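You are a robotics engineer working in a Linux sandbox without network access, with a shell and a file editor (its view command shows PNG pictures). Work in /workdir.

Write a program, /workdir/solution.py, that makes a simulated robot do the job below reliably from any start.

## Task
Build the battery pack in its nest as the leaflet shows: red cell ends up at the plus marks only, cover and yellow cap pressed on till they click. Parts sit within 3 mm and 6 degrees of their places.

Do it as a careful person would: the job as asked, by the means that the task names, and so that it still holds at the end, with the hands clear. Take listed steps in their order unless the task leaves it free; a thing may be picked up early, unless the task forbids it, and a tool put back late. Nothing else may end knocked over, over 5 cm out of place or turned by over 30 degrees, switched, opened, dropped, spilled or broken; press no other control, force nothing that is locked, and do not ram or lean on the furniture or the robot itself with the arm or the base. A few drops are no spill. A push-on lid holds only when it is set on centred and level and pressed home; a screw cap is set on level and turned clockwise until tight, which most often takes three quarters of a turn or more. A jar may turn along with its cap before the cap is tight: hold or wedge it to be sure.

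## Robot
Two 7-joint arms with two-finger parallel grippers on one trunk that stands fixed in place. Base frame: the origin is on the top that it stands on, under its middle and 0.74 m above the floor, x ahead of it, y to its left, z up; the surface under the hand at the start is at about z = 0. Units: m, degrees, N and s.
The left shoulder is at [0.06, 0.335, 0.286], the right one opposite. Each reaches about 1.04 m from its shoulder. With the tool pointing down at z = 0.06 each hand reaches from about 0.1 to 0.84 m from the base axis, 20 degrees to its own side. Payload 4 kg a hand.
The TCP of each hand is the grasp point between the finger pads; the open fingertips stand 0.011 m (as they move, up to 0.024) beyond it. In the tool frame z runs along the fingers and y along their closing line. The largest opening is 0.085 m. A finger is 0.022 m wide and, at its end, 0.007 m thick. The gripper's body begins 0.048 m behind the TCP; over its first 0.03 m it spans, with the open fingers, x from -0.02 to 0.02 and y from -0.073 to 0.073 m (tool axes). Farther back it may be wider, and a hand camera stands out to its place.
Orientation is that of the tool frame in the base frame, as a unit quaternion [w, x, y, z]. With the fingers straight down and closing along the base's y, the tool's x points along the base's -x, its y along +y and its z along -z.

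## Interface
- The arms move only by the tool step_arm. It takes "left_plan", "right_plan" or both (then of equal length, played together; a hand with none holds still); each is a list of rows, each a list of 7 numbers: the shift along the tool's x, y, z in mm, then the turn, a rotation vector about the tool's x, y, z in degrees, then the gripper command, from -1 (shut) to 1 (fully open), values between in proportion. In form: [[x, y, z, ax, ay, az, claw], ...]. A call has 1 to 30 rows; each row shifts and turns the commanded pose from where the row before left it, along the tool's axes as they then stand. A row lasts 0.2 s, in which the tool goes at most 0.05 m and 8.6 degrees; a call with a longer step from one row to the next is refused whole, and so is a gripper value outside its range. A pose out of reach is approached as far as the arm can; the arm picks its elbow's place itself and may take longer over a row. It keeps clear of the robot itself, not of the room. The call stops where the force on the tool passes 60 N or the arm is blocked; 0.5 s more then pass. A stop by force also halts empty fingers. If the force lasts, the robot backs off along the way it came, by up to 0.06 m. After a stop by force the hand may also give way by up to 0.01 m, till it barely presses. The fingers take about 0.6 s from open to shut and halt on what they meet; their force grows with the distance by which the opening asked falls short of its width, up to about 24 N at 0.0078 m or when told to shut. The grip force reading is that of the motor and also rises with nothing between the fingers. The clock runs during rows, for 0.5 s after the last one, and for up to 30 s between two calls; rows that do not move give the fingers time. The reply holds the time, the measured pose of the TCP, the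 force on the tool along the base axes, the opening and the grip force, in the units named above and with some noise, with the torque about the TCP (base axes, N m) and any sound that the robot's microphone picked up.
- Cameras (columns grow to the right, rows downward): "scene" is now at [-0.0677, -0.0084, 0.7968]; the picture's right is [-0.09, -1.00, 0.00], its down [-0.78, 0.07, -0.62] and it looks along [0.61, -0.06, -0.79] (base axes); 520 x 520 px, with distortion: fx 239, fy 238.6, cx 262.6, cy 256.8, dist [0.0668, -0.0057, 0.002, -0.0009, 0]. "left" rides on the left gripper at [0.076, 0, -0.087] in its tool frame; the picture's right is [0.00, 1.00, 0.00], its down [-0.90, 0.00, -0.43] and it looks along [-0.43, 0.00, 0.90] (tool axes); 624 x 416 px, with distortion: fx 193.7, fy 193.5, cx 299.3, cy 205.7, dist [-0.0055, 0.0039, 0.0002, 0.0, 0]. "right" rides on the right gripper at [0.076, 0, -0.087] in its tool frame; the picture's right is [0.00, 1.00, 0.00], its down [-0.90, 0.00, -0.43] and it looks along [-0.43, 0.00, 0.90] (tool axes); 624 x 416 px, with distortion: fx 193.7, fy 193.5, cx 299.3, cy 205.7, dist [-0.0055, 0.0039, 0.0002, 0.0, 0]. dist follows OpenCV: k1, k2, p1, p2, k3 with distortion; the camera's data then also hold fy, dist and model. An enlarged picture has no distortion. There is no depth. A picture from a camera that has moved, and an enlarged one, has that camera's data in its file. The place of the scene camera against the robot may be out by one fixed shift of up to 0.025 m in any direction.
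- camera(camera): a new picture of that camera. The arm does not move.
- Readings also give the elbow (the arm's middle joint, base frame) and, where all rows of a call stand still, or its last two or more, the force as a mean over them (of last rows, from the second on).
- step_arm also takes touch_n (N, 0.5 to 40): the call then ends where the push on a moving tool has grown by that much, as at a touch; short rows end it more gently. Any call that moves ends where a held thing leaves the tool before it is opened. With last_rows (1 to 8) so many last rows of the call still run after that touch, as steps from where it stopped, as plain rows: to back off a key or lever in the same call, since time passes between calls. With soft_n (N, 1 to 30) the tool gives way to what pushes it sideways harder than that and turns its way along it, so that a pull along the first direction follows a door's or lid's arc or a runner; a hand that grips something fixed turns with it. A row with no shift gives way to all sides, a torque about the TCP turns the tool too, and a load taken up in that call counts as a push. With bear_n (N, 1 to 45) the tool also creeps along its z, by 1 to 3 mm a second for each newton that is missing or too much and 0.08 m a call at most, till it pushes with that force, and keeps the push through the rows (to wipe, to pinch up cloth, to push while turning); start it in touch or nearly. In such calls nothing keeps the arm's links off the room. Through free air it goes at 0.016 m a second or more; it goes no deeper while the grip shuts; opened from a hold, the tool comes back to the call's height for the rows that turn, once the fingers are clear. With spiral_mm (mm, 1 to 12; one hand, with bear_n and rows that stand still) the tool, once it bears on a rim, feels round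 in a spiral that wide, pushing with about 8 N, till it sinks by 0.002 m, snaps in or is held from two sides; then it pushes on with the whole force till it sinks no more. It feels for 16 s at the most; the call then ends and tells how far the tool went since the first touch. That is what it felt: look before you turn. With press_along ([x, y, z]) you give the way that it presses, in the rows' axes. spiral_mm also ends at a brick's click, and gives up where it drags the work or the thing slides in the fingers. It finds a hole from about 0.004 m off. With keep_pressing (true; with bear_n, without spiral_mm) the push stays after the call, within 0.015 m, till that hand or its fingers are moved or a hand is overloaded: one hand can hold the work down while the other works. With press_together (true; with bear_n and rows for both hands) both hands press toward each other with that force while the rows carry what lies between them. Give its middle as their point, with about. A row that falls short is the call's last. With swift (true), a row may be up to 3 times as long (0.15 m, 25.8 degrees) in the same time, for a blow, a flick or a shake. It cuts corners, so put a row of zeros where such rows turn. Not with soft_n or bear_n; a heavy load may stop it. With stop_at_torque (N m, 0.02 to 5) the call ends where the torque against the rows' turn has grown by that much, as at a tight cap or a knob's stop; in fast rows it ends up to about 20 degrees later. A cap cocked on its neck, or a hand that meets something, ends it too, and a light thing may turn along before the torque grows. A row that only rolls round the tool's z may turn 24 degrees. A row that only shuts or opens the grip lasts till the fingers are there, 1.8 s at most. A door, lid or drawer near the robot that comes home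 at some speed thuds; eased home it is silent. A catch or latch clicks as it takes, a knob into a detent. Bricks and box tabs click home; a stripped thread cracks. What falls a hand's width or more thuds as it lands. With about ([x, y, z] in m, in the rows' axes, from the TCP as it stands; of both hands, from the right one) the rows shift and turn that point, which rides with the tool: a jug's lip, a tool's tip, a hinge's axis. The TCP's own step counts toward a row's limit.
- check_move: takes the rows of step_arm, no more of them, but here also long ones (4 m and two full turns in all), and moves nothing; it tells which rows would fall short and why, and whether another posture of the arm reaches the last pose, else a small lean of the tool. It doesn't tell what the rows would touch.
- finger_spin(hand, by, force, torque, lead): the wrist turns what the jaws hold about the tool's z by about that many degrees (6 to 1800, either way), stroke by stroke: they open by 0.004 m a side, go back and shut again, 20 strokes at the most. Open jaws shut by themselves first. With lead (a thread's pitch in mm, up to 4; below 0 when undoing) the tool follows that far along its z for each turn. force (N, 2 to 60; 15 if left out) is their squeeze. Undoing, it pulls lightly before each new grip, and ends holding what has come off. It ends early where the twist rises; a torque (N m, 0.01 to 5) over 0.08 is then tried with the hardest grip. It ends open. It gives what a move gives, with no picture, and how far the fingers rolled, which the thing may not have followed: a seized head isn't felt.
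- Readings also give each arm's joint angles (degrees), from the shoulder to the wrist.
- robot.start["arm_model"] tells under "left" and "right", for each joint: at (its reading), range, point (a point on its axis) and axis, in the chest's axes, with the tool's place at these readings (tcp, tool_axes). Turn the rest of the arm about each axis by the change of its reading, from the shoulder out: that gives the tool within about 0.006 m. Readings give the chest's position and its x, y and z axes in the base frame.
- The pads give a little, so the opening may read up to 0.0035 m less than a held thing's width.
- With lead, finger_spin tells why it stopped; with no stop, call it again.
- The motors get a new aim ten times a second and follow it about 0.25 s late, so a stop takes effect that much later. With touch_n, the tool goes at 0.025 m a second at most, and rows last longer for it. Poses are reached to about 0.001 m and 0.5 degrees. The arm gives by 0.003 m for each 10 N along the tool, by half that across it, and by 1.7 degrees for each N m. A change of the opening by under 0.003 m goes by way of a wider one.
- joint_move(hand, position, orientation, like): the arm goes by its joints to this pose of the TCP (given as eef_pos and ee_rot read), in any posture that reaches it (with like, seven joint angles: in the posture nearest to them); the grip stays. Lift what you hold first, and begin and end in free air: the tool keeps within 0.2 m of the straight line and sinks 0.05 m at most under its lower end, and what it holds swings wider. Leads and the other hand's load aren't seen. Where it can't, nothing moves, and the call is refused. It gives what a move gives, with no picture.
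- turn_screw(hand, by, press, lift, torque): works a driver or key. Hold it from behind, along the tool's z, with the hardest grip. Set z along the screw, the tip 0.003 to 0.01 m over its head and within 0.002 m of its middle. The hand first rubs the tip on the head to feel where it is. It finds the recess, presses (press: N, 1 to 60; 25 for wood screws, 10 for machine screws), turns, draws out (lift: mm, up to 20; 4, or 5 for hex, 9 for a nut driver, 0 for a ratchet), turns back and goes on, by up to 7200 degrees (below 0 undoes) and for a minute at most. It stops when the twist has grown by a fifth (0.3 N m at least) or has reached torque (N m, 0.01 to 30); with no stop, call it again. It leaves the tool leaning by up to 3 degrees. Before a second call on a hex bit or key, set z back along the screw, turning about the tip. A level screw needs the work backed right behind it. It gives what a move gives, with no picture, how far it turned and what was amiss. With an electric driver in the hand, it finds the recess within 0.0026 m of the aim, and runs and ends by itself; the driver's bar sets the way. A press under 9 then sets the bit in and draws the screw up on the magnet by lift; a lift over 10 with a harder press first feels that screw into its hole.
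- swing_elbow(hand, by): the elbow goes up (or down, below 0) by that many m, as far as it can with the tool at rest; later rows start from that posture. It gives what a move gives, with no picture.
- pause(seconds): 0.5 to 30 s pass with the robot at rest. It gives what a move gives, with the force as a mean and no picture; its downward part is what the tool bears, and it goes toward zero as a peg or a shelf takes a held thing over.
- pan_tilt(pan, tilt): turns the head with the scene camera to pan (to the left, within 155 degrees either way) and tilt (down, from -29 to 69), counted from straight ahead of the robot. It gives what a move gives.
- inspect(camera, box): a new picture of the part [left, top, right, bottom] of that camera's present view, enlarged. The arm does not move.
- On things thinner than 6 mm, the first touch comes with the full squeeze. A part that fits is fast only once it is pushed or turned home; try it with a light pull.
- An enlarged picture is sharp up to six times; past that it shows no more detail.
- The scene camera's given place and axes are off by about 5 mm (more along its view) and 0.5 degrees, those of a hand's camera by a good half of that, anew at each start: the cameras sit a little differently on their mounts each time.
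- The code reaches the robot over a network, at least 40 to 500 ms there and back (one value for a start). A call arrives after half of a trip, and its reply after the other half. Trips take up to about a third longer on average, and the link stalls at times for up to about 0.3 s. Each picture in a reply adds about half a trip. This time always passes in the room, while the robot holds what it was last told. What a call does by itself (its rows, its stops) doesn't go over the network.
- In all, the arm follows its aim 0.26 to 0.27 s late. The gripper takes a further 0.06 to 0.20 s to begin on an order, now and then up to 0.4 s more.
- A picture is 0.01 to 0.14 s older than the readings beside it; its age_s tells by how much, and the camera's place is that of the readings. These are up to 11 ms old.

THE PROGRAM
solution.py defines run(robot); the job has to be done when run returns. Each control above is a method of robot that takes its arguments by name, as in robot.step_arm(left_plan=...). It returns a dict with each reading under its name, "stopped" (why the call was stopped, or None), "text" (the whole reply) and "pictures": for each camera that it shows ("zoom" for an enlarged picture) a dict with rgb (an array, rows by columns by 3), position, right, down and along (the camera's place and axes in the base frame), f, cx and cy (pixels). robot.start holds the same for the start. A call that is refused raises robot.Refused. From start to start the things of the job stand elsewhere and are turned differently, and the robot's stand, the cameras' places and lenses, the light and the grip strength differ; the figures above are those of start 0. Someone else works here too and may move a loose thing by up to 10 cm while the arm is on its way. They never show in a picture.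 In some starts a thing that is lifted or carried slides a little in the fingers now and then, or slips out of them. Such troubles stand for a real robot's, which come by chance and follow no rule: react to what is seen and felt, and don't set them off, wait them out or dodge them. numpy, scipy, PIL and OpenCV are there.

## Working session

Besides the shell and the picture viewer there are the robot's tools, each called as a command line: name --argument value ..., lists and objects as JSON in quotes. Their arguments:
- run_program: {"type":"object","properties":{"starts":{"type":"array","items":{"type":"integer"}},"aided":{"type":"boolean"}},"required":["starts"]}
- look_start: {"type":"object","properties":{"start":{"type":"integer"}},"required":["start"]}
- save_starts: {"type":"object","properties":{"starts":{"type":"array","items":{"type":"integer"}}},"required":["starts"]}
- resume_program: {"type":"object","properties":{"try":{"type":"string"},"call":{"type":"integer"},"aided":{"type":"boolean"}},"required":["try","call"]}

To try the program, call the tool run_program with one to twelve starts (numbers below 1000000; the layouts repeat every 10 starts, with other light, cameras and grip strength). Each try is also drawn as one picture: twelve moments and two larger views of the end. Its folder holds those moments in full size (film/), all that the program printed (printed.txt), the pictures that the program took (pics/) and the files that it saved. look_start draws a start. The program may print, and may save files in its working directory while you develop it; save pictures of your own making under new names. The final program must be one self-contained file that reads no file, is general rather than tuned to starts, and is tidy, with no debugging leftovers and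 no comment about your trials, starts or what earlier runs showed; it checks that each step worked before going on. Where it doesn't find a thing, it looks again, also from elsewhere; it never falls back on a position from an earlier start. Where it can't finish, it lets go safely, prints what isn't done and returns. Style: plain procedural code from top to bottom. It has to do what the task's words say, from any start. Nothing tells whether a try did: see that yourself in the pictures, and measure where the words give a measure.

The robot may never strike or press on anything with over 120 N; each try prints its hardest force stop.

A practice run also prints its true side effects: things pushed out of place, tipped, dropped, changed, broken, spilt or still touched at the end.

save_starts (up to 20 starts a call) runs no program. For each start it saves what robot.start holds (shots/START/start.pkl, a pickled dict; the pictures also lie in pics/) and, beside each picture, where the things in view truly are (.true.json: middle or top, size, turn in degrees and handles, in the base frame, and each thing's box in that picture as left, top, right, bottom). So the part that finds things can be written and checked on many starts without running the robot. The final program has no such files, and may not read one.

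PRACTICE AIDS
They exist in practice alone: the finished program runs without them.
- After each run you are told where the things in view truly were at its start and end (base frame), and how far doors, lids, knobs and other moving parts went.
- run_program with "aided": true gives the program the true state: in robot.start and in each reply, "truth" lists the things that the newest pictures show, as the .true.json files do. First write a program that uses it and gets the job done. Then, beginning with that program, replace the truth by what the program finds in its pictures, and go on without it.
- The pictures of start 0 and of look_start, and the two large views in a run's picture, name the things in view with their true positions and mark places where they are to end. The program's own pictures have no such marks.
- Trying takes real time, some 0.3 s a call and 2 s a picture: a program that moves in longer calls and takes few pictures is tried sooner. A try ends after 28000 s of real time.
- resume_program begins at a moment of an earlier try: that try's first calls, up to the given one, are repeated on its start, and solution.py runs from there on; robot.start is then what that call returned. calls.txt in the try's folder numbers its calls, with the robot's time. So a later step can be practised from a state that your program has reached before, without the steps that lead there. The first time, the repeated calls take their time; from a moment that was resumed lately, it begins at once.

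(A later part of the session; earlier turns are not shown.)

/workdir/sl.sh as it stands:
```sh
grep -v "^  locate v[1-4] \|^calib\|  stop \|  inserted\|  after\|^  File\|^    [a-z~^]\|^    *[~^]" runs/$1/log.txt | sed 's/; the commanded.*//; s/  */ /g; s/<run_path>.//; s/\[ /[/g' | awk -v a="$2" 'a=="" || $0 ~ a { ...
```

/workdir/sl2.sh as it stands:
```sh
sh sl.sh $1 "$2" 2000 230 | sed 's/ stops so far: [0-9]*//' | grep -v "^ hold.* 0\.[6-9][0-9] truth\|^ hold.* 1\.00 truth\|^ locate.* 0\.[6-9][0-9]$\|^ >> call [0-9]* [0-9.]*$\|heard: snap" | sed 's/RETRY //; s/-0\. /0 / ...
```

```bash
cd /workdir && sed -n 1,400p src/main.py
```

```text
# ---------------------------------------------------------------- looking

def mounted(view, correction):
    """The view with its camera put where the correction of the mount says."""
    axes = view['given axes']
    return dict(view, eye=view['tool'][0] + axes @ (lens[view['hand']]['place'] + correction[:3]),
                axes=axes @ Rotation.from_rotvec(correction[3:], degrees=True).as_matrix())


def look(robot, hand, points=None):
    """An enlarged picture from a hand's camera that holds these points, or else a wide one."""
    p, R = tcp(hand)
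    camera = lens[hand]
    width, height = camera['size']
    if points is None:
        middle, half = camera['centre'] + [0, -0.42 * camera['f']], 0.64 * camera['f']
    else:
        axes = R @ camera['axes']
        pixels = project(dict(camera, eye=p + axes @ camera['place'], axes=axes), points).clip(0, camera['size'])
        middle = (pixels.min(axis=0) + pixels.max(axis=0)) / 2
        half = max(np.ptp(pixels[:, 0]) / 3, np.ptp(pixels[:, 1]) / 2, 35)
    half = np.array([1.5, 1]) * min(half, height / 2, width / 3)
    middle = np.clip(middle, half, camera['size'] - half)
    picture = robot.inspect(camera=hand, box=[int(round(v)) for v in (*(middle - half), *(middle + half))])['pictures']['zoom']
    view = {'hand': hand, 'tool': (p, R), 'given axes': np.array([picture[k] for k in ('right', 'down', 'along')]).T,
            'f': picture['f'], 'centre': np.array([picture['cx'], picture['cy']]),
            'image': balanced(picture['rgb'], hand), 'colours': {}}
    return mark_fingers(mounted(view, mount[hand]), opening(hand))


def make_room(robot, hand, y):
    """Take the other hand well away from the nest and from the place where this one will work."""
    other = HANDS[hand == 'left']
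    aside = max(SIDE[other] * pack['nest'][0][1] + 400, SIDE[other] * y + 320)
    if SIDE[other] * aim[other][0][1] < aside - 30 or aim[other][0][2] < 280:
        travel(robot, other, np.array([400.0, SIDE[other] * aside, 300.0]), upright(180), 300)


def nearer_hand(y):
    return 'left' if y > 0 else 'right'


def look_from(robot, hand, place, yaw=180, points=None):
    make_room(robot, hand, place[1])
    travel(robot, hand, np.array(place, float), upright(yaw), place[2], 85, slack=60)
    return look(robot, hand, points)


def survey(robot, again=False):
    """Wide pictures of the whole table; asked again, it takes them from other places."""
    x, ys, z = (450, (70, 300, 530), 280) if again else (420, (190, 440), 330)
    return [look_from(robot, hand, [x, y * SIDE[hand], z]) for hand in HANDS for y in ys]


def map_table(views):
    """Note the bare places on the table with the room around each, and the stand of the leaflet."""
    grid = np.moveaxis(np.mgrid[200:700:4, -700:700:4, 0:1], 0, -1)[:, :, 0].astype(float)
    white, blue = (np.max([read_off(colour(view, name) * ~view['covered'], project(view, grid), 0) for view in views], axis=0) > 0.5
                   for name in ('white', 'blue'))
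    places = np.dstack([grid[..., :2], 4 * ndimage.distance_transform_edt(blue)])[::11, ::11].reshape(-1, 3)
    bench['spare'] = places[(places[:, 2] > 40) & (places[:, 0] > 380)]
    low, high = grid[blue].min(axis=0), grid[blue].max(axis=0)
    bench['table'] = (low + high) / 2, (high - low)[:2] / 2 - [0, 60]
    labels = ndimage.label(white)[0]
    sheet = grid[labels == np.bincount(labels[:15].ravel(), white[:15].ravel()).argmax()]
    right, left = (sheet[(sheet @ [1, side / 2, 0]).argmax()] for side in (-1, 1))
    ahead = np.cross(left - right, UP) / np.linalg.norm(left - right)
    bench['leaflet'] = np.array([corner - back * ahead + z * UP for corner in (left, right)
                                for back, z in ((0, 0), (140, 270), (190, 270), (190, 0))])


def others_like(name):
    """The middles of the other things that could be taken for this one."""
    family = kinds[name].split()[-1]
    return [middle_of(kinds[other], pose) for other, pose in {**where, **built}.items()
            if other != name and kinds[other].endswith(family)]


def patches_of(view, name, ruled_out=()):
    """Where the picture has the thing's main colour; it counts for less where something else is known to be."""
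    hue = MODELS[kinds[name]]['colour']
    twins = [placed(MODELS[kinds[other]]['edges'][0][1], pose) for other, pose in {**where, **built}.items()
             if other != name and MODELS[kinds[other]]['colour'] == hue]
    trust = shaded(view, (0.35 if hue == 'steel' else 0.75, obstacles(name)), (0.3, twins), (0, [bench['leaflet'], *ruled_out]))
    return colour(view, hue) * trust * ~view['covered']


def pose_in(views, name, guess):
    """The thing's whole pose, with height and tilt, from close pictures of several sides, and how well it fits."""
    kind = kinds[name]
    if kind.endswith('cell'):
        views = [dict(view, solids=view['solids'] + [faces(corners) for corners in obstacles(name)]) for view in views]

    def refined(pose):
        pose, freedom = (spring_at_rest(pose), (3, 3, 3, 0, 0, 8)) if kind == 'spring' else (pose, [3] * 6)
        about = pivot(kind, pose)
        pose, share = fit(views, kind, sweep(views, kind, pose, freedom, about), freedom, about)
        sure = right_way_up(views, kind, pose)
        share *= all(np.linalg.norm((middle_of(kind, pose) - other) * [1, 1, 0.3]) > 10 for other in others_like(name))
        share *= kind != 'spring' or sure > 0.43
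        return share ** 2 * (0.3 + sure), pose, share

    starts = []
    for pose, _ in hunt(views, [patches_of(view, name) for view in views], kind, middle_of(kind, guess), 70):
        if len(starts) < 3 and all(apart(kind, flip, start) > 5 for start in starts for flip in flips(kind, pose)):
            starts.append(pose)
    starts.append(sweep(views, kind, guess, (9, 9, 10, 10, 10, 8), pivot(kind, guess)))
    starts += [propped(views, kind, starts[0], R) for R in MODELS[kind].get('props', ())]
    results = [refined(guess)] + [refined(flip) for start in starts for flip in flips(kind, start)]
    results += [refined(flip) for flip in flips(kind, max(results, key=lambda result: result[2])[1])]
    _, pose, share = max(results, key=lambda result: result[0])
    if share and tilt_of(pose[1]) < 3:
        x, y, z = middle_of(kind, pose) - pivot(kind, pose)[0]
        return fit(views, kind, level(x, y, max(z, 0), yaw_of(pose[1])), (3, 3, 0, 0, 0, 3))
    if tilt_of(pose[1]) > 30 and not MODELS[kind]['period']:
        pose = shifted(pose, [0, 0, 0, 0, 0, np.degrees(np.arctan2(pose[1][2, 1], pose[1][2, 0]))])
    return pose, share


def measure(robot, name, guess):
    """Look at the thing from four sides. Returns its pose and how well that fits."""
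    kind = kinds[name]
    x, y, _ = middle_of(kind, guess)
    hand = nearer_hand(y)
    place = np.array([max(x, 310), y, max(surround(kind, guess)[:, 2].max() + 60, sky() + 30)])
    yaw, twist = heading(hand, (place, DOWN))
    points = np.vstack([surround(kind, guess) + 30 * axis for axis in AXES])
    return pose_in([look_from(robot, hand, place, yaw - twist + swing, points) for swing in (-130, -43, 43, 130)], name, guess)


def guesses(robot, name):
    """Poses at which the thing may be: around its last place, over the whole table, and once more as seen from elsewhere."""
    kind, (x, y, _), ruled_out = kinds[name], where[name][0], []
    for stage, (tries, least) in enumerate(((1, 0.4), (3, 0.2), (3, 0.1))):
        views = survey(robot, stage > 1) if stage else [look_from(robot, nearer_hand(y), [max(x - 70, 330), y, 230])]
        for _ in range(tries):
            finds = hunt(views, [patches_of(view, name, ruled_out) for view in views], kind, *bench['table'])
            if not finds or finds[0][1] < least:
                break
            yield finds[0][0]
            ruled_out.append(surround(kind, finds[0][0], 4))


def find_again(robot, name, hints):
    """Measure the thing at the hints and then at other likely poses, till it is found."""
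    kind = kinds[name]
    for guess in chain(hints, guesses(robot, name)):
        for _ in range(2):
            pose, share = measure(robot, name, guess)
            if share < 0.8 * GOOD_FIT.get(kind, 0.6):
                break
            if np.hypot(*(middle_of(kind, pose) - middle_of(kind, guess))[:2]) < 45:
                where[name] = pose
                return
            guess = pose
    raise Trouble('the %s is not to be found' % name)


def calibrate(robot, nest):
    """Fit the nest's pose and the mounts of both hand cameras to pictures of the nest's marks."""
    shots = []
    for hand in HANDS:
        make_room(robot, hand, nest[0][1])
        for swing, back, aside, height in ((0, 60, 90, 190), (90, 10, 0, 105), (0, 20, -70, 105), (-90, 40, 0, 105)):
            R = upright(180 + swing * SIDE[hand])
            travel(robot, hand, nest[0] + [0, aside * SIDE[hand], height] - back * R[:, 0], R, height, 85)
            view = look(robot, hand, surround('nest', nest, -5))
            pose, _ = search(view, 'nest', 0, nest[0], 12)
            if pose is not None:
                pose, share = fit([view], 'nest', sweep([view], 'nest', pose, (4, 4, 4, 0, 0, 2)), (5, 5, 4, 0.5, 0.5, 3))
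                edges = edges_near(view, 'nest', pose, 0.8)
                if share > 0.5:
                    shots.append((view, edges[edges[:, 7] > 0]))
        if sum(view['hand'] == hand for view, _ in shots) < 3:
            raise Trouble("the nest's marks could not be measured")
    spread = np.tile([4, 4, 4, 0.4, 0.4, 0.4], 2)

    def errors(x):
        pose = level(x[0], x[1], 0, x[2])
        corrections = dict(zip(HANDS, x[3:].reshape(2, 6)))
        return np.concatenate([misfit(mounted(view, corrections[view['hand']]), pose, edges) for view, edges in shots]
                              + [0.5 * x[3:] / spread])

    x = least_squares(errors, np.r_[nest[0][:2], yaw_of(nest[1]), np.zeros(12)]).x
    x = least_squares(errors, x, loss='soft_l1', f_scale=0.2).x
    mount.update(zip(HANDS, x[3:].reshape(2, 6)))
    return level(x[0], x[1], 0, x[2])


# ---------------------------------------------------------------- gripping

# Ways to hold each kind, the best first: the axis along which the fingers close, the width there,
# the grip's place along the part's length and the height of the fingertips over its foot.
GRIPS = {
    'shell': [('y', width, x, z) for width, z in ((55.8, 13), (50, 20.3)) for x in (0, 14, -14, 28, -28)],
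    'plus cell': [('x', 18, 0, 50)],
    'minus cell': [('x', 18, 0, 52)],
    'frame': [('y', 50, x, z) for z in (4, 10) for x in (0, 14, -14, 28, -28)],
    'narrow plate': [('x', 2, 0, 6)],
    'wide plate': [('x', 2, 0, 6)],
    'board': [('y', 32, -26, z) for z in (7, 13)],
    'spring': [('y', 10.4, x, 3.5) for x in (4, 8)],
    'button': [('y', 26, 0, 6)],
    'cover': [('y', 56, x, z) for z in (42, 56) for x in (0, 15, -15)],
    'cap': [(axis, width, 0, z) for z in (3, 7) for axis, width in (('y', 44.6), ('x', 28.6))],
}


TIPS_BACK = 70      # a thin thing that leans by less than this falls on its foot
PRESS_AT = {'cover': (10, 0, 70), 'cap': (0, 0, 12.3)}      # where a part that clicks is pressed
GOOD_FIT = {'shell': 0.4, 'frame': 0.4, 'spring': 0.35, 'cover': 0.45}


def obstacles(but):
    """The corners of the nest, of the rack and of the parts."""
    return bench['fixed'] + [surround(kinds[name], pose) for name, pose in {**where, **built}.items() if name != but]


def walls_around(name, table):
    """The planes that bound all else, solid by solid, with the table's top at this height."""
    solids = [faces(np.vstack([corners, corners * [1, 1, 0]])) for corners in obstacles(name) + [bench['leaflet']]]
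    return np.array([np.resize(planes, (20, 4)) for planes in solids + [[0, 0, 1, -table]]])


def gap(points, pose, walls):
    """The least gap between these points of a body at this pose and the walls."""
    return (walls[..., :3] @ placed(points, pose).T + walls[..., 3:]).max(axis=1).min()


def gripper(width):
    """Points on the fingers, the camera and the wrist, in the tool's axes."""
    half, tip = width / 2, tip_length(width)
    profile = [(11, half, 0), (11, half + 8, 0), (13, half + 14, 9), (13, half + 16, 33), (18, half + 32, 43),
               (20, half + 34, 60), (20, 0, 60), (20, max(half + 34, 60), 80), (38, 72, 100), (38, 20, 100)]
    profile += [(45, 45, h) for h in range(130, 380, 40)]
    return np.array([(a * x, b * y, tip - h) for x, y, h in profile for a in (-1, -0.5, 0, 0.5, 1) for b in (-1, 1)]
                    + [(x, y, z) for x in (50, 75, 100) for y in (-25, 0, 25) for z in (-72, -110)], float)


def bulk(kind):
    """Points that fill the thing."""
    return np.mgrid[-0.5:0.5:4j, -0.5:0.5:4j, 0:1:4j].reshape(3, -1).T * MODELS[kind]['size']


def alike(kind, pose, like):
    """The poses in which the thing looks the same as in this one; those of a round thing line up with like."""
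    period = MODELS[kind]['period']
    first = 0 if period else yaw_of(like[1]) - yaw_of(pose[1])
    return [shifted(pose, [0, 0, 0, 0, 0, first + angle]) for angle in range(0, 360, period or 45)]


def ways_to_set(kind, pose, goal):
    """Each way to take a thing that stands upright, or nearly, and set it at the goal, with its cost."""
    ends = [goal] if kind == 'spring' else alike(kind, goal, goal)[::1 if MODELS[kind]['period'] else 4]
    pairs = [(start, end, angle_between(start[1], end[1]) / 30 * bool(MODELS[kind]['period']))
             for start, end in product(alike(kind, pose, goal), ends)]
    for rank, (axis, width, x, z) in enumerate(GRIPS[kind]):
        for yaw, lean, hand in product((0, 180) if axis == 'y' else (90, 270), (0, 15, -15, 30, -30), HANDS):
            R = upright(yaw) @ turn('y', lean)
            if width < 20 and z + 22 * abs(R[2, 0]) > MODELS[kind]['size'][2]:
                continue
            tips = np.array([x, 0, z + 11 * abs(R[2, 0])]) + (11 * R[:, 2] * [1, 1, 0] if width > 20 else 0)
            grip = tips - tip_length(width) * R[:, 2], R
            for start, end, spin in pairs:
                cost = rank + 0.5 * abs(lean) + spin + strain(hand, joined(end, grip))
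                yield cost, dict(hand=hand, pose=start, grip=grip, width=width, end=end, rest=None, turns=0)


def turns_left(kind, top):
    """How many times a thing that has this axis up must still be set down on another side."""
    return {1: 0, 0: 1 + (abs(np.cross(top, UP)) @ MODELS[kind]['size'] > 79), -1: 2}[top[2]]


def ways_to_turn(kind, pose):
    """Each way to take a toppled thing and set it down on another side, or on the same one elsewhere, with its cost."""
    size, is_round = np.array(MODELS[kind]['size']), not MODELS[kind]['period']
    up, floor = AXES[(AXES @ pose[1][2]).argmax()], max(0, lowest(kind, pose) - 1)
    around = Rotation.from_rotvec(np.outer(range(0, 360, 15 if kind == 'spring' else 90), up), degrees=True)
    for ahead, lean, sign, hand in product(around.apply(np.roll(up, 1)).round(6), (0, 35, 45, 55), (1, -1), HANDS):
        closing, top = sign * np.cross(up, ahead), ahead if lean else up
        width, height, length = abs(closing) @ size, abs(up) @ size, abs(ahead) @ size
        if width > 79 or (is_round and lean and ahead[1]):
            continue
        cos, sin = np.cos(np.radians(lean)), np.sin(np.radians(lean))
        along, rest = -cos * up - sin * ahead, np.array([np.cross(closing, top), closing, top])
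        reach = max(length - 20, min(2 + 11 * cos, length - (10 if height < 12 else 7.5))) - length / 2
        for shift in [reach] if lean else max(9, 0.3 * length) * np.linspace(-1, 1, 5):
            tips = UP * size[2] / 2 + up * (max(height - 20, min(2, height / 2 - 6) + 11 * sin) - height / 2) + ahead * shift
            grip = tips - tip_length(width) * along, np.c_[np.cross(closing, along), closing, along]
            p, R = joined(pose, grip)
            grip[0][:] += pose[1][2] * max(0, floor + 1.2 + below_tcp(R, width + 6) - p[2])
            turns = turns_left(kind, top)
            yield 60 * turns + abs(shift) / 4 * (not lean), dict(hand=hand, pose=pose, grip=grip, width=width, rest=rest, turns=turns)


def ways_to_tip(kind, pose):
    """Each way to take a thin thing that lies on its back or its side, by two edges or by its upper rim, and tip it so far
    that it falls on its foot, or else set it down elsewhere as it is, with its cost."""
    size, sheet = np.array(MODELS[kind]['size']), MODELS[kind]['edges'][0][1]
    floor = max(0, lowest(kind, pose))
    for hinge, sign, hand in product(AXES[AXES[:, 2] == 0], (1, -1), HANDS):
        ahead, rim = np.cross(hinge, pose[1][2]), np.cross(hinge, UP)
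        if np.linalg.norm(ahead) < 0.8:
            continue
        ahead /= np.linalg.norm(ahead)
        up, rim, half = np.cross(ahead, hinge), np.copysign(1, rim @ pose[1][2]) * rim, abs(rim) @ size / 2
        grips = [(hinge, abs(hinge) @ size, lean, rim * max(0, half - 25), depth) for lean in (0, 15, 30, 45, 55) for depth in (10, 4)]
        grips += [(UP, sheet[:, 2].max(), np.degrees(np.arctan2(rim @ ahead, rim @ up)), rim * half, 10)] * int(half > 20)
        for closing, width, lean, spot, depth in grips:
            along = -np.cos(np.radians(lean)) * up - np.sin(np.radians(lean)) * ahead
            axes = np.c_[np.cross(sign * closing, along), sign * closing, along]
            tips = sheet.mean(axis=0) + spot + depth * along
            lift = max(0, floor + 2 + below_tcp(pose[1] @ axes, width + 10) - placed(tips - tip_length(width) * along, pose)[2])
            if width > 79 or abs(lean) > 60 or lift > depth:
                continue
            grip = tips - (tip_length(width) + lift / np.cos(np.radians(lean))) * along, axes
            for swing in (0, lean + 35, lean + 45, lean + 52):
                rest = turn('y', -swing) @ np.array([ahead, hinge, up])
                if not swing or tilt_of(rest) < min(TIPS_BACK, 7 * half):
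                    cost = (tilt_of(rest) / 2 if swing else 90) + 10 - depth + lift + 20 * (closing is UP)
                    yield cost, dict(hand=hand, pose=pose, grip=grip, width=width, rest=rest, turns=int(not swing))


def ways_to_right(kind, pose):
    if kind == 'spring':
        return chain(*(ways_to_turn(kind, flip) for flip in flips(kind, pose)))
    return (ways_to_tip if kind.endswith(('plate', 'board')) else ways_to_turn)(kind, pose)


def rated_grips(ways, failed=()):
    """The ways to take the thing, each with two openings of the fingers and with the cost of reaching it."""
    for cost, plan in ways:
        hand, tool = plan['hand'], joined(plan['pose'], plan['grip'])
        again = sum('held' not in old and old['hand'] == hand and np.linalg.norm(old['tool'][0] - tool[0]) < 8
                    and angle_between(old['tool'][1], tool[1]) < 12 for old in failed)
        cost += strain(hand, tool) + 18 * (hand != nearer_hand(plan['pose'][0][1])) + 40 * again
        for play in (10, 6):
            yield cost + 10 - play, dict(plan, tool=tool, open=min(plan['width'] + play, 85))


def crowding(plan, walls):
    """A cost that grows steeply where the open hand comes near something."""
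    return 30 * max(0, 3 - gap(gripper(plan['open']), plan['tool'], walls))


def spare_place(name, plan, rest):
    """The best pose on the bare table for the thing in this grip, resting on the side that rest turns down, from which
    it can be taken on. Returns it with its cost."""
    kind, hand, options = kinds[name], plan['hand'], []
    need, turns = max(MODELS[kind]['size']) / 2 + 45, plan['turns']
    for yaw in range(0, 360, 45):
        R = turn('z', yaw) @ rest
        foot = np.r_[middle_of(kind, (0, R))[:2], lowest(kind, (0, R))]
        for x, y, room in bench['spare']:
            end = [x, y, 0] - foot, R
            way = np.linalg.norm(end[0] - [where[name][0], pack['nest'][0]], axis=1).sum() + 4 * max(0, -SIDE[hand] * y)
            options.append((strain(hand, joined(end, plan['grip'])) + max(0, need - room) + way / 25, end))
    points = placed(gripper(plan['width'] + 6), plan['grip'])
    things, walls = walls_around(name, -100), walls_around(name, -1)

    def extra(end):
        cost = 3 * max(0, 30 - gap(np.vstack([bulk(kind), points]), end, things))
        if turns:
            onward = cheapest(rated_grips(ways_to_right(kind, end)), lambda plan: crowding(plan, walls), 40)[1]
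            cost += np.clip(onward - 60 * turns + 30, 0, 300)
        return cost

    return cheapest(options, extra, 24 if turns else None)


def cheapest(options, extra, count=None):
    """The option with the least cost, once its extra cost is added, and that cost. So many are weighed at the most."""
    best, least = None, 1e5
    for cost, option in sorted(options, key=lambda option: option[0])[:count]:
        if cost < least:
            cost += extra(option)
            best, least = (option, cost) if cost < least else (best, least)
    return best, least


def plan_grip(name, goal, failed):
    """The best way to take the thing, unlike the ways that have failed."""
    kind, pose, walls = kinds[name], where[name], walls_around(name, -1)
    if tilt_of(pose[1]) < 45:
        return cheapest(rated_grips(ways_to_set(kind, pose, goal), failed), lambda plan: crowding(plan, walls))[0]

    def onward(plan):
        fingers = placed(placed(gripper(plan['open']), plan['grip']), (0, plan['rest']))[:, 2].min()
        plan['end'], cost = spare_place(name, plan, plan['rest'])
        drop = 1 + lowest(kind, (0, plan['rest'])) - fingers
        return cost + 2 * max(0, drop) + 30 * max(0, drop - 6)

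    options = rated_grips(ways_to_right(kind, pose), failed)
    return cheapest([(cost + crowding(plan, walls), plan) for cost, plan in options], onward, 24)[0]


def sky():
    """The height that clears all on the table."""
```

```bash
cd /workdir && sed -n 401,761p src/main.py; cat src/dev.py src/inject.py
```

```text
    return np.vstack(obstacles(None))[:, 2].max() + 14


def below_tcp(R, width):
    """How far the lowest corner of the fingertips lies under the TCP."""
    return -tip_length(width) * R[2, 2] + 11 * abs(R[2, 0]) + (width / 2 + 7) * abs(R[2, 1])


def over(tool, height):
    """The place at this height from which the fingers come down with the thing midway between them."""
    p, R = tool
    slant = UP - R[:, 1] * R[2, 1]
    return p + slant * (height - p[2]) / slant[2]


def approach(robot, name, goal, failed, plan):
    """Bring a hand over the thing and measure it from there. Fills in the plan for taking it."""
    kind, close, measured = kinds[name], False, False
    for _ in range(8):
        if not close:
            plan.update(plan_grip(name, goal, failed) or {})
        if not plan:
            raise Trouble('the %s lies so that it cannot be taken' % name)
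        hand, pose, (p, R) = plan['hand'], plan['pose'], plan['tool']
        tips = below_tcp(R, plan['open'])
        low = surround(kind, pose)[:, 2].max() + 22 + tips
        hover = over((p, R), low)
        if not close and gap(gripper(plan['open']), (hover, R), walls_around(name, -100)) < 25:
            hover[2] = max(low, sky() + tips)
        make_room(robot, hand, p[1])
        travel(robot, hand, hover, R, hover[2] if close else sky() + tips + 10, plan['open'])
        view = look(robot, hand, surround(kind, pose, 14))
        if tilt_of(pose[1]) < 1:
            found, sure = locate(view, kind, pose[0][2], pose[0], 28, others_like(name))
        else:
            about = pivot(kind, pose)
            found, sure = fit([view], kind, sweep([view], kind, pose, (7, 7, 0, 0, 0, 7), about), (3, 3, 0, 0, 0, 3), about)
        if sure < 0.25 or (not measured and (failed or sure < 0.5)):
            find_again(robot, name, [found] * int(sure > 0.25))
            close, measured = False, True
            continue
        where[name] = found = min(alike(kind, found, pose), key=lambda other: angle_between(other[1], pose[1]))
        plan.update(pose=found, tool=joined(found, plan['grip']))
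        close = apart(kind, found, pose) < 7
        if close and hover[2] < low + 18:
            return
    raise Trouble('the %s does not stay in view' % name)


def grasp(robot, name, plan):
    """Close the fingers on the thing and note in the plan how it sits in them."""
    hand, kind, (p, R) = plan['hand'], kinds[name], plan['tool']
    above = over((p, R), aim[hand][0][2] - 17)
    if not (move(robot, hand, [(above, R)], touch_n=6) or settle(robot, hand, above, R, 1.3)):
        move(robot, hand, [(p + (aim[hand][0] - above) * [0.5, 0.5, 0], R)], step=4, touch_n=4)
    if np.linalg.norm(tcp(hand)[0] - p) > 7:
        raise Trouble('the fingers met something beside the %s' % name)
    seen, meant = joined(inverse(tcp(hand)), plan['pose']), inverse(plan['grip'])
    width = set_jaws(robot, hand, 0)
    slack = min(2.5, plan['width'] / 2) if plan['rest'] is None else 0.35 * plan['width']
    if not plan['width'] - slack < width < plan['width'] + 2:
        raise Trouble('the fingers did not close on the %s' % name)
    plan.update(held=(np.array([seen[0][0], meant[0][1], seen[0][2]]), meant[1]), holds=width, learnt=None)
    if not kind.endswith('cell'):
        pose = joined(tcp(hand), plan['held'])
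        plan['learnt'] = learn(look(robot, hand, surround(kind, pose, 10)), kind, pose)


def holding(plan):
    return 'holds' in plan and abs(opening(plan['hand']) - plan['holds']) < min(2.5, plan['holds'] / 2)


def slide(view, kind, pose, width, learnt):
    """The pose of a held thing, which may have slid down between the pads and swung about them."""
    p, R = view['tool']
    ahead = np.cross(R[:, 1], -UP) / np.linalg.norm(np.cross(R[:, 1], -UP))
    pads = joined(inverse(pose), (p + (tip_length(width) - 7) * R[:, 2], np.c_[ahead, R[:, 1], np.cross(ahead, R[:, 1])]))
    freedom = np.array([0.02, 0.3, 3, 0.3, 0.03 * max(MODELS[kind]['size']), 0.3])
    found, share = fit([view], kind, pose, freedom, pads, learnt)
    for limits, gain in (((0, 0, 16, 0, 8, 0), 0.05), ((12, 0, 25, 0, 60, 0), 0.15)):
        if share + gain < 0.85:
            freedom[0] = max(freedom[0], limits[0] / 4)
            other, better = fit([view], kind, sweep([view], kind, pose, limits, pads, learnt), freedom, pads, learnt)
            if better > share + gain and (middle_of(kind, other) - middle_of(kind, pose))[2] < 4:
                found, share = other, better
    return found, share


def check_hold(robot, name, plan):
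    """See how the thing sits in the fingers now, and correct the plan if it has slid. Returns whether it has."""
    if not holding(plan):
        raise Trouble('the %s has left the fingers' % name)
    kind, tool = kinds[name], tcp(plan['hand'])
    pose = joined(tool, plan['held'])
    found, share = slide(look(robot, plan['hand'], surround(kind, pose, 10)), kind, pose, plan['holds'], plan['learnt'])
    plan['last'] = joined(inverse(tool), found), share, plan['held']
    if share < 0.3:
        raise Trouble('the %s hangs askew in the fingers' % name)
    slid = apart(kind, found, pose) > 1.3
    if slid:
        plan['held'] = joined(inverse(tool), found)
    return slid


def carry(robot, name, plan, end, more=0):
    """Lift the held thing and take it over the end pose, no higher than it takes to clear all even if it slides."""
    hand, (p, R) = plan['hand'], joined(end, inverse(plan['held']))
    make_room(robot, hand, p[1])
    if rise(robot, hand, 24) or not holding(plan):
        raise Trouble('the %s could not be lifted' % name)
    load = placed(bulk(kinds[name]), plan['held'])
    margin = more + np.clip(tip_length(plan['holds']) - load[:, 2].min() + 6, 18, 32)
    points, walls = np.vstack([gripper(plan['holds']), load]), walls_around(name, 8)
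    way = [(at * [1, 1, 0], at_R) for at, at_R in [aim[hand]] + course(hand, aim[hand], (np.r_[p[:2], aim[hand][0][2]], R))]
    for tool in way:
        while gap(points, tool, walls) < margin:
            tool[0][2] += 3
    heights = ndimage.maximum_filter1d([at[2] for at, _ in way], 3)
    stopped = move(robot, hand, [(np.r_[at[:2], z], at_R) for (at, at_R), z in zip(way, heights)])
    if stopped or np.hypot(*(tcp(hand)[0] - p)[:2]) > 10:
        raise Trouble(stopped or 'the %s hand fell short of its goal' % hand)


# ---------------------------------------------------------------- setting in

NUDGES = [(0, 0), (0, 0), (1, 0), (-1, 0), (0, 1), (0, -1), (1, 1), (-1, -1), (1, -1), (-1, 1), (2, 0), (-2, 0), (0, 2), (0, -2)]


def insert(robot, name, plan, end, rim, push, fingers_above=0):
    """Carry the held thing over the end pose and lower it till it is there, or as low as the fingers may go.
    rim is the height at which its foot can first meet something."""
    hand, nudges = plan['hand'], list(NUDGES)

    def tool_at(height, nudge=(0, 0)):
        return joined((np.r_[end[0][:2] + nudge, height], end[1]), inverse(plan['held']))

    def foot():
        return joined(tcp(hand), plan['held'])[0][2]

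    carry(robot, name, plan, end)
    for _ in range(len(NUDGES) + 4):
        if check_hold(robot, name, plan):
            nudges = list(NUDGES)
        if not nudges:
            break
        nudge = 1.1 * np.array(nudges.pop(0))
        p, R = tool_at(rim + 1.5, nudge)
        way = [(np.r_[p[:2], max(aim[hand][0][2], p[2] + 3)], R), (p, R)]
        if not (move(robot, hand, way, step=4, touch_n=push) or settle(robot, hand, p, R, 0.4)):
            bias = (aim[hand][0] - p) * [0.5, 0.5, 0]
            deepest = fingers_above + below_tcp(R, plan['holds']) - tool_at(0)[0][2]
            p, R = tool_at(max(deepest, end[0][2] - 2.5), nudge)
            move(robot, hand, [(p + bias, R)], step=3, touch_n=push)
            if holding(plan) and foot() < max(deepest, end[0][2]) + 1.6:
                return
        if not holding(plan):
            raise Trouble('the %s has left the fingers' % name)
        rise(robot, hand, max(rim + 10 - foot(), 5))
    raise Trouble('the %s does not go in' % name)


def clicked():
    heard = [word for word in ' '.join(sounds).replace(',', ' ').split() if word in ('snap', 'pop')]
    return heard[-1:] == ['snap']


def press(robot, hand, limit):
    """Push on in small steps until something clicks, or with this force at the most."""
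    p, R = aim[hand]
    for depth in np.arange(1.2, 18, 1.2):
        if clicked() or force(hand)[2] > limit or move(robot, hand, [(p - depth * UP, R)], rest=3):
            break
    move(robot, hand, [(tcp(hand)[0], R)])


def let_go(robot, plan, height):
    """Open the fingers a little and take them straight up."""
    hand = plan['hand']
    plan.pop('holds', None)
    if jaws[hand] == 0:
        set_jaws(robot, hand, min(max(plan['width'], opening(hand)) + 6, 85))
    rise(robot, hand, height + below_tcp(aim[hand][1], opening(hand)) - aim[hand][0][2])


def press_home(robot, hand, spot):
    """Press on this spot with the tips of the shut fingers till it clicks."""
    R = upright(heading(hand, aim[hand])[0])
    travel(robot, hand, spot + (tip_length(0) + 18) * UP, R, 0, 0)
    move(robot, hand, [(spot + (tip_length(0) - 2) * UP, R)], step=2, touch_n=3)
    press(robot, hand, 27)
    rise(robot, hand, 30)
    set_jaws(robot, hand, 60)


def is_at(kind, pose, goal):
    """Whether the pose is the goal, as nearly as the pictures can tell."""
    spin = wrap(yaw_of(pose[1]) - yaw_of(goal[1]), MODELS[kind]['period']) if MODELS[kind]['period'] else 0
    return np.hypot(*(pose[0] - goal[0])[:2]) < 2.6 and abs(pose[0] - goal[0])[2] < 4 and abs(spin) < 4 and tilt_of(pose[1]) < 4


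def check_place(robot, hand, name, goal):
    """See that the thing sits at its goal. If it does not, note where it is."""
    kind = kinds[name]
    pose, share = fit([look(robot, hand, surround(kind, goal, 10))], kind, goal, (3, 3, 0, 0, 0, 3))
    pack['after'] = pose, share
    if share < GOOD_FIT.get(kind, 0.6) or not is_at(kind, pose, goal):
        pose, share = measure(robot, name, goal)
        if share < 0.6 * GOOD_FIT.get(kind, 0.6) or not is_at(kind, pose, goal):
            where[name] = pose
            raise Trouble('the %s does not sit right' % name)


def set_down(robot, name, plan, end, push):
    """Lower the held thing from above this pose till it bears on the table, and note how it will come to rest."""
    hand, (p, R) = plan['hand'], joined(end, inverse(plan['held']))
    deepest = max(p[2] - 25, below_tcp(R, plan['holds']) + 1)
    move(robot, hand, [(np.r_[p[:2], z], R) for z in (aim[hand][0][2], deepest)], step=3, touch_n=push)
    where[name] = end if tilt_of(end[1]) > TIPS_BACK else level(*end[0][:2], 0, yaw_of(end[1]))


def put_aside(robot, name, plan):
    """Set the thing down on the bare table if it is still held, the way up that it was."""
    up = AXES[(AXES @ joined(tcp(plan['hand']), plan['held'])[1][2]).argmax()]
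    end, _ = spare_place(name, plan, RESTS[(RESTS[:, 2] @ up).argmax()])
    carry(robot, name, plan, end, max(MODELS[kinds[name]]['size']) / 2)
    set_down(robot, name, plan, end, 8)


def recover(robot, name, plan):
    """Free the hand after a step that did not work, and take it up."""
    try:
        if holding(plan):
            put_aside(robot, name, plan)
    except (Trouble, robot.Refused):
        if holding(plan):
            set_down(robot, name, plan, joined(tcp(plan['hand']), plan['held']), 4)
    let_go(robot, plan, sky() + 10)


def fit_in(robot, name, x, y, seat, rim, push, fingers_above=0):
    """Take the thing and set it in the pack with its foot at (x, y, seat) in the nest's axes."""
    kind, failed = kinds[name], []
    goal = joined(pack['nest'], level(x, y, seat, 0))
    top = seat + MODELS[kind]['size'][2]
    for _ in range(10):
        plan = {}
        try:
            approach(robot, name, goal, failed, plan)
            grasp(robot, name, plan)
            if plan['rest'] is not None:
                carry(robot, name, plan, plan['end'])
                check_hold(robot, name, plan)
                set_down(robot, name, plan, plan['end'], 3)
                let_go(robot, plan, sky() + 10)
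                continue
            del sounds[:]
            insert(robot, name, plan, plan['end'], rim, push, fingers_above)
            where[name] = goal
            if kind in PRESS_AT:
                press(robot, plan['hand'], 14)
            let_go(robot, plan, max(pack['top'], top) + 26)
            if kind in PRESS_AT and not clicked():
                press_home(robot, plan['hand'], placed(np.array(PRESS_AT[kind]), goal))
                if not clicked():
                    raise Trouble('the %s does not click' % name)
            check_place(robot, plan['hand'], name, plan['end'])
            built[name], pack['top'] = where.pop(name), max(pack['top'], top)
            return
        except (Trouble, robot.Refused) as trouble:
            print('%s: %s' % (name, trouble))
            if not plan:
                break
            failed.append(plan)
            recover(robot, name, plan)
    raise Trouble('the %s could not be set in' % name)


# ---------------------------------------------------------------- the job

def nearest(kind):
    names = [name for name in where if kinds[name] == kind]
    if not names:
        raise Trouble('no %s is left' % kind)
    return min(names, key=lambda name: np.linalg.norm(where[name][0] - pack['nest'][0]))


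def pick_out(robot, views, name, floor):
    """The pose of a thing that stands on this floor, from wide pictures; more are taken if these do not show it."""
    for again in (False, True):
        if again:
            views += survey(robot, True)
        pose, sure = max((locate(view, kinds[name], floor, np.array([420, view['eye'][1]]), 300, others_like(name))
                          for view in views), key=lambda find: find[1])
        if sure > 0.2 - 0.1 * again:
            return pose
    raise Trouble('the %s is not to be found' % name)


def take_stock(robot):
    """Find the nest and all parts."""
    views = survey(robot)
    kinds['nest'] = 'nest'
    pack['nest'] = pick_out(robot, views, 'nest', 0)
    pack['nest'] = calibrate(robot, pack['nest'])
    views = [mounted(view, mount[view['hand']]) for view in views]
    for name in ('rack', 'cover', 'shell', 'frame', 'cap', 'board', 'wide plate', 'other wide plate', 'narrow plate', 'button'):
        kinds[name] = name.replace('other ', '')
        where[name] = pick_out(robot, views, name, TRAY_FLOOR if name.endswith(('plate', 'button')) else 0)
    row = [where[name][0] for name in ('wide plate', 'other wide plate')]
    gap_in_row = (where['button'][0] + min(row, key=lambda place: np.linalg.norm(place - where['button'][0]))) / 2
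    where['spring'], kinds['spring'] = level(*gap_in_row, 0), 'spring'
    rack, first, last = where.pop('rack'), where['narrow plate'][0], where['button'][0]
    tray = level(*(first + last)[:2] / 2, 0, np.degrees(np.arctan2(*(last - first)[1::-1])))
    tray, _ = fit(views, 'tray', sweep(views, 'tray', tray, (10, 8, 0, 0, 0, 3)), (3, 3, 0, 0, 0, 1))
    bench['fixed'] = [placed(piece, pose) for pose, pieces in ((pack['nest'], NEST_PIECES), (rack, RACK_PIECES), (tray, TRAY_PIECES))
                      for piece in pieces]
    view = min(views, key=lambda view: abs(view['eye'][1] - rack[0][1]))
    for k, (x, y) in enumerate(RACK_HOLES):
        name, pose = 'cell %d' % (k + 1), joined(rack, level(x, y, 6, 0))
        redness = sample(colour(view, 'reddish'), project(view, placed(disc(11, 65, 65), pose)), 0).mean()
        where[name], kinds[name] = pose, 'plus cell' if redness > 0.4 else 'minus cell'
    map_table(views)


def build(robot):
    take_stock(robot)
    fit_in(robot, 'shell', 0, 0, 8, 19, 8)
    for x in COLUMNS[::2]:
        for y in (12.5, -12.5):
            fit_in(robot, nearest('plus cell'), x, y, 11, 32.5, 6)
    for x in COLUMNS[1::2]:
        for y in (12.5, -12.5):
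            fit_in(robot, nearest('minus cell'), x, y, 11, 32.5, 6, fingers_above=78)
    fit_in(robot, 'frame', 0, 0, 66, 77, 6)
    fit_in(robot, 'narrow plate', TABS[0], 0, 77.2, 82.5, 4)
    fit_in(robot, nearest('wide plate'), TABS[1], 0, 77.2, 82.5, 4)
    fit_in(robot, nearest('wide plate'), TABS[2], 0, 77.2, 82.5, 4)
    fit_in(robot, 'board', 0, 0, 81.6, 94, 4)
    fit_in(robot, 'spring', 43, 0, 83, 92, 3)
    fit_in(robot, 'button', 43, 0, 87, 96, 3)
    fit_in(robot, 'cover', 0, 0, 28.5, 106, 4)
    fit_in(robot, 'cap', -26, 0, 99, 106, 4)


def run(robot):
    note(robot.start)
    pack.update(nest=ORIGIN, top=19)
    for hand in HANDS:
        picture, (p, R) = robot.start['pictures'][hand], tcp(hand)
        axes = np.array([picture[k] for k in ('right', 'down', 'along')]).T
        lens[hand] = dict(place=(np.array(picture['position']) * 1000 - p) @ axes, axes=R.T @ axes, f=picture['f'],
                          centre=np.array([picture['cx'], picture['cy']]), size=np.array(picture['rgb'].shape[1::-1]))
        aim[hand], mount[hand], jaws[hand] = (p, R), np.zeros(6), 85
    try:
        for hand in HANDS:
            go_home(robot, hand)
        build(robot)
    except (Trouble, robot.Refused) as trouble:
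        print('Not finished:', trouble)
    for hand in HANDS:
        move(robot, hand, [(np.r_[aim[hand][0][:2], max(aim[hand][0][2], 260)], aim[hand][1])], width=85)


# ==== DEV
import pickle, time, traceback, warnings
warnings.simplefilter('ignore')
np.set_printoptions(suppress=True, precision=1, linewidth=200)
LOG = open('log.txt', 'w')
def log(*a): print(*a, file=LOG, flush=True)
def ps(p): return 'none' if p is None else '%s%s' % (p[0].round(1), Rotation.from_matrix(p[1]).as_euler('xyz', degrees=True).round(1))
D = dict(n=0, calls=0, truth=None)
def wrap_(name, after=None, before=None):
    f = globals()[name]
    def g(*a, **k):
        if before: before(*a, **k)
        r = f(*a, **k)
        if after: after(r, *a, **k)
        return r
    globals()[name] = g
def a_look(v, robot, hand, points=None):
    D['n'] += 1; v['n'] = D['n']
    d = {k: x for k, x in v.items() if k not in ('image', 'colours', 'covered', 'solids')}; d['jpg'] = cv2.imencode('.png', D['rgb'][..., ::-1])[1]; d['gain'] = gains.get(hand); d['truth'] = D['truth']
    d['lens'] = dict(lens); d['pack'] = dict(pack); d['bench'] = dict(bench); d['w'] = opening(hand); d['state'] = dict(where), dict(built), dict(kinds)
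    pickle.dump(d, open('v%03d.pkl' % D['n'], 'wb'))
wrap_('look', a_look)
wrap_('locate', lambda r, v, kind, floor, c, rad, avoid=(): (rad < 200 or r[1] > .2) and log('  locate v%d' % v['n'], kind, ps(r[0]), '%.2f' % r[1]))
wrap_('calibrate', lambda r, *a: log('calib', ps(r), mount))
wrap_('grasp', lambda r, robot, name, p: log('  picked', p['hand'], 'psi %.0f' % heading(p['hand'], tcp(p['hand']))[0], 'grip', p['grip'][0], 'held', p['held'][0], 'w %.1f' % p['holds'], 'f', now[p['hand'] + '_finger_force'], 'lean %.0f' % (180 - tilt_of(p['tool'][1])), '' if p['rest'] is None else 'rest %.0f' % tilt_of(p['rest'])))
def a_hold(r, robot, name, plan):
    h, share, old = plan['last']; hand = plan['hand']
    t = ''
    if D['truth']:
        c = joined(joined(tcp(hand), h), (UP * MODELS[kinds[name]]['size'][2] / 2, np.eye(3)))[0]
        T = D['truth']['things'] if isinstance(D['truth'], dict) else D['truth']
        if T:
            q = min(T, key=lambda q: np.linalg.norm(np.array(q['centre']) * 1000 - c)); t = 'truth-est %s tilt %s' % (np.array(q['centre']) * 1000 - c, q.get('tilt'))
    log('  hold v%d' % D['n'], h[0] - old[0], Rotation.from_matrix(h[1] @ old[1].T).as_rotvec(degrees=True), '%.2f' % share, 'SLID' if r else '', t)
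wrap_('check_hold', a_hold)
wrap_('insert', lambda r, robot, name, plan, end, *a: log('  inserted', ps(joined(inverse(end), joined(tcp(plan['hand']), plan['held'])))))
wrap_('check_place', lambda r, robot, hand, name, goal: log('  after v%d' % D['n'], ps(joined(inverse(goal), pack['after'][0])), '%.2f' % pack['after'][1]))
def near_truth(kind, pose):
    T = D['truth']; T = (T['things'] if isinstance(T, dict) else T) or []
    if not T: return ''
    c = middle_of(kind, pose); q = min(T, key=lambda q: np.linalg.norm(np.array(q['centre']) * 1000 - c))
    return 'truth %s %s tilt %s yaw %s' % (q['name'], np.array(q['centre']) * 1000 - c, q.get('tilt'), q.get('yaw'))
def a_measure(r, robot, name, pose):
    log('  RETRY measure v%d' % D['n'], name, ps(pose), '->', ps(r[0]), 'tilt %.0f share %.2f' % (tilt_of(r[0][1]), r[1]), near_truth(kinds[name], r[0]))
    pickle.dump((name, pose, r), open('m%03d.pkl' % D['n'], 'wb'))
wrap_('measure', a_measure)
wrap_('hunt', lambda r, views, p, kind, c, reach: np.ndim(reach) and log('  hunt v%d' % views[-1]['n'], kind, *((ps(r[0][0]), '%.2f' % r[0][1]) if r else ())))
wrap_('set_down', lambda r, robot, name, plan, end, push: log('  RETRY set_down', ps(end), 'got', (joined(tcp(plan['hand']), plan['held'])[0] - end[0])))
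wrap_('recover', None, lambda robot, name, plan: log('  RETRY', traceback.format_exc().strip().split('\n')[-1], 'call', D['calls'], *((tcp(plan['hand'])[0].round(), np.array(now[plan['hand'] + '_joint angles']).round()) if 'fell short of its' in traceback.format_exc().strip().split('\n')[-1] else ())))
wrap_('go_home', None, lambda robot, hand: D['calls'] > 2 and log('  RETRY go_home', hand, np.array(now[hand + '_joint angles']).round()))
wrap_('press_home', None, lambda *a: log('  RETRY press_home'))
wrap_('fit_in', None, lambda robot, name, *a, **k: log(name, 'call', D['calls'], 't', now['clock']))
run0 = run
def run(robot):
    t0 = time.time()
    def hook(name):
        f = getattr(robot, name)
        def g(**k):
            D['calls'] += 1
            if name == 'step_arm' and D.get('tamper'): D['tamper'](k)
            r = f(**k)
            if name == 'inspect': D['rgb'] = r['pictures']['zoom']['rgb']; D['truth'] = r.get('truth')
            extra = [l for l in r['text'].split('\n') if not l.startswith(('left', 'right', 'clock', 'chest', 'head ', 'truth', 'stops so far', 'hardest press')) and 'as much as was asked' not in l]
            if extra and name != 'inspect': log('    >> call', D['calls'], r.get('clock'), *[l[:230] for l in extra])
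            if r.get('stopped') and name == 'step_arm':
                h = 'left' if 'left_plan' in k else 'right'; log('    stop', D['calls'], np.array(r[h + '_eef_pos']) * 1000, r[h + '_wrist_force'], 'w', r[h + '_gripper_width'])
            return r
        setattr(robot, name, g)
    for n in ('step_arm', 'inspect', 'joint_move'): hook(n)
    D['final'] = 1
    try: run0(robot)
    except Exception: log(traceback.format_exc()); print(traceback.format_exc()[-400:])
    log('END', D['calls'], now['clock'], 'real %.0f' % (time.time() - t0))

# ==== INJECT
build0, carry0 = build, carry
DROPPED = set()
def carry(robot, name, plan, end, more=0):
    rng = D['rng']
    if name not in DROPPED and not more and rng.random() < D['p'] * (0.6 if 'cell' in name else 1):
        DROPPED.add(name); f = rng.uniform(0.15, 1.0); calls = [0]
        def tamper(k):
            calls[0] += 1
            if calls[0] == 2:
                rows = k[plan['hand'] + '_plan']; i = int(f * (len(rows) - 3))
                k[plan['hand'] + '_plan'] = [r[:6] + [min(1.0, (plan['holds'] + 6) / 42.6 - 1)] if j >= i else r for j, r in enumerate(rows)]
                D['tamper'] = None; log('  INJECT drop', name, 'f %.2f' % f, 'row', i, len(rows))
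        D['tamper'] = tamper
    return carry0(robot, name, plan, end, more)
def topple(robot, name):
    rng = D['rng']; plan = {}; kind = kinds[name]
    here = where[name]
    approach(robot, name, here, [], plan); grasp(robot, name, plan); hand = plan['hand']
    end, _ = spare_place(name, plan, np.eye(3)); carry0(robot, name, plan, end)
    p, R = aim[hand]; size = MODELS[kind]['size']
    opts = [(p + UP * (max(size) / 2 + 25), R @ turn(a, s)) for a in 'xy' for s in (65, -65, 88, -88)]
    W = walls_around(name, 0)
    opts = [o for o in opts if strain(hand, o) < 5 and gap(gripper(plan['holds']), o, W) > 10] or [(p, R)]
    o = opts[rng.integers(len(opts))]
    move(robot, hand, [(o[0], R), o]); set_jaws(robot, hand, min(85, plan['holds'] + 30)); move(robot, hand, [(o[0] + 70 * UP, o[1]), (o[0] + 70 * UP, R)])
    where[name] = end; log('  INJECT topple', name, ps(joined(inverse((p, R)), o)))
    return here
def build(robot):
    D['rng'] = rng = np.random.default_rng(int(robot.start['pictures']['scene']['rgb'].sum()) + SALT)
    D['p'] = 0
    if rng.random() < P_BUILD:
        D['p'] = P_DROP; log('MODE build'); return build0(robot)
    log('MODE topple'); take_stock(robot); PRESS_AT.clear()
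    for name in rng.permutation(NAMES)[:N_TOPPLE]:
        name = str(name); log('TOPPLE', name)
        try:
            here = topple(robot, name)
            if 'cell' in name: here = level(*max((q for q in bench['spare'] if 450 < q[0] < 580 and abs(q[1]) < 420), key=lambda q: min(q[2], *[np.linalg.norm(q[:2] - w[0][:2]) - 40 for w in where.values()]))[:2], 0, 0)
            g = joined(inverse(pack['nest']), here); top = pack['top']
            goal0 = level
            fit_in(robot, name, g[0][0], g[0][1], here[0][2], here[0][2] + 6, 4)
            where[name] = built.pop(name); pack['top'] = top; log('TOPPLE OK', name)
        except Trouble as t: log('TOPPLE FAILED', name, t)
```

```bash
cd /workdir && ls runs | tail -15; ls runs/029_start2 | head -20; sh sl2.sh 029_start2 "^frame" 70
```

```text
027_start9
028_start3
028_start4
028_start7
028_start8
029_start0
029_start1
029_start2
029_start3
029_start4
029_start5
029_start6
029_start7
029_start8
029_start9
calls.txt
film
film.png
log.txt
m021.pkl
m043.pkl
m055.pkl
m078.pkl
m086.pkl
m104.pkl
m111.pkl
m128.pkl
m138.pkl
m154.pkl
m162.pkl
m169.pkl
m186.pkl
m194.pkl
m201.pkl
m205.pkl
frame call 647 t 1295.8
 picked right psi 280 grip [0 0 25.1] held [0.1 0 24.8] w 50.1 f 24.6 lean 0 
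 INJECT drop frame f 0.81 row 12 18
 Trouble: the frame has left the fingers call 655
 locate v181 frame none 0.00
 hunt v182 frame [452.1 -419.4 28.3][94.4 -1.3 179.6] 0.42
 measure v186 frame [452.1 -419.4 28.3][94.4 -1.3 179.6] -> [475.3 -401.2 14.4][81 -0.1 0 ] tilt 81 share 0.24 truth cell frame [-57.3 285.1 35.3] tilt 62 yaw 91.0
 go_home right [-60 46 -90 97 46 85 84]
 hunt v190 frame [612.6 -304.7 95 ][70.8 14.5 85.1] 0.59
 measure v194 frame [612.6 -304.7 95 ][70.8 14.5 85.1] -> [648 -320.7 24.2][-97.8 -0.1 -90 ] tilt 98 share 0.40 truth cell frame [-237.9 196.7 27.8] tilt 62 yaw 91.0
 Trouble: the fingers did not close on the frame call 695
 measure v201 frame [648.4 -332.2 24.2][-97.8 -0.1 -89.9] -> [672 -391.1 17.1][163.1 -0.9 89.7] tilt 163 share 0.32 truth cell frame [-256.3 267 41.5] tilt 62 yaw 91.0
 measure v205 frame [672 -391.1 17.1][163.1 -0.9 89.7] -> [664 -381.9 15.4][140.6 -0.1 90 ] tilt 141 share 0.34 truth cell frame [-251.1 257.8 41.8] tilt 62 yaw 91.0
 Trouble: the fingers did not close on the frame call 723
 go_home right [-45 46 -20 78 -48 66 -18]
 go_home right [-68 48 -60 93 -12 40 137]
 measure v211 frame [664.3 -377.1 15.4][140.6 -0.1 90.2] -> [653.6 -370.2 23.4][111.3 0 90 ] tilt 111 share 0.39 truth cell frame [-243.1 246.2 30.6] tilt 62 yaw 91.0
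 go_home right [12 80 -8 2 36 118 92]
 Trouble: the right hand fell short of its goal call 743 [692 -322 133] [12 81 -9 2 36 117 92]
 go_home right [13 80 28 2 1 118 -87]
 Trouble: the right hand fell short of its goal call 749 [690 -322 132] [13 80 22 2 6 117 -88]
 go_home right [-4 76 -56 4 55 117 91]
 Trouble: the right hand fell short of its goal call 755 [692 -370 130] [-4 78 -11 3 12 116 93]
 measure v216 frame [655.5 -367.6 23.4][111.3 0 90 ] -> [653.1 -363.8 23.3][109.9 0 90 ] tilt 110 share 0.39 truth cell frame [-242.6 239.8 30.4] tilt 62 yaw 91.0
 go_home right [-1 78 2 2 2 118 -76]
 Trouble: the right hand fell short of its goal call 774 [679 -369 142] [-2 77 9 4 -6 118 -81]
 go_home right [-4 77 -10 1 6 118 78]
 Trouble: the right hand fell short of its goal call 779 [678 -354 142] [-4 76 -17 7 15 116 86]
 go_home right [0 77 16 1 -12 118 -77]
 Trouble: the right hand fell short of its goal call 784 [680 -352 142] [-1 77 7 3 -5 119 -82]
 go_home right [-2 76 -12 2 8 118 78]
 Trouble: the right hand fell short of its goal call 789 [680 -336 142] [-2 76 -18 6 16 117 85]
END 792 1738.0 real 1800
```

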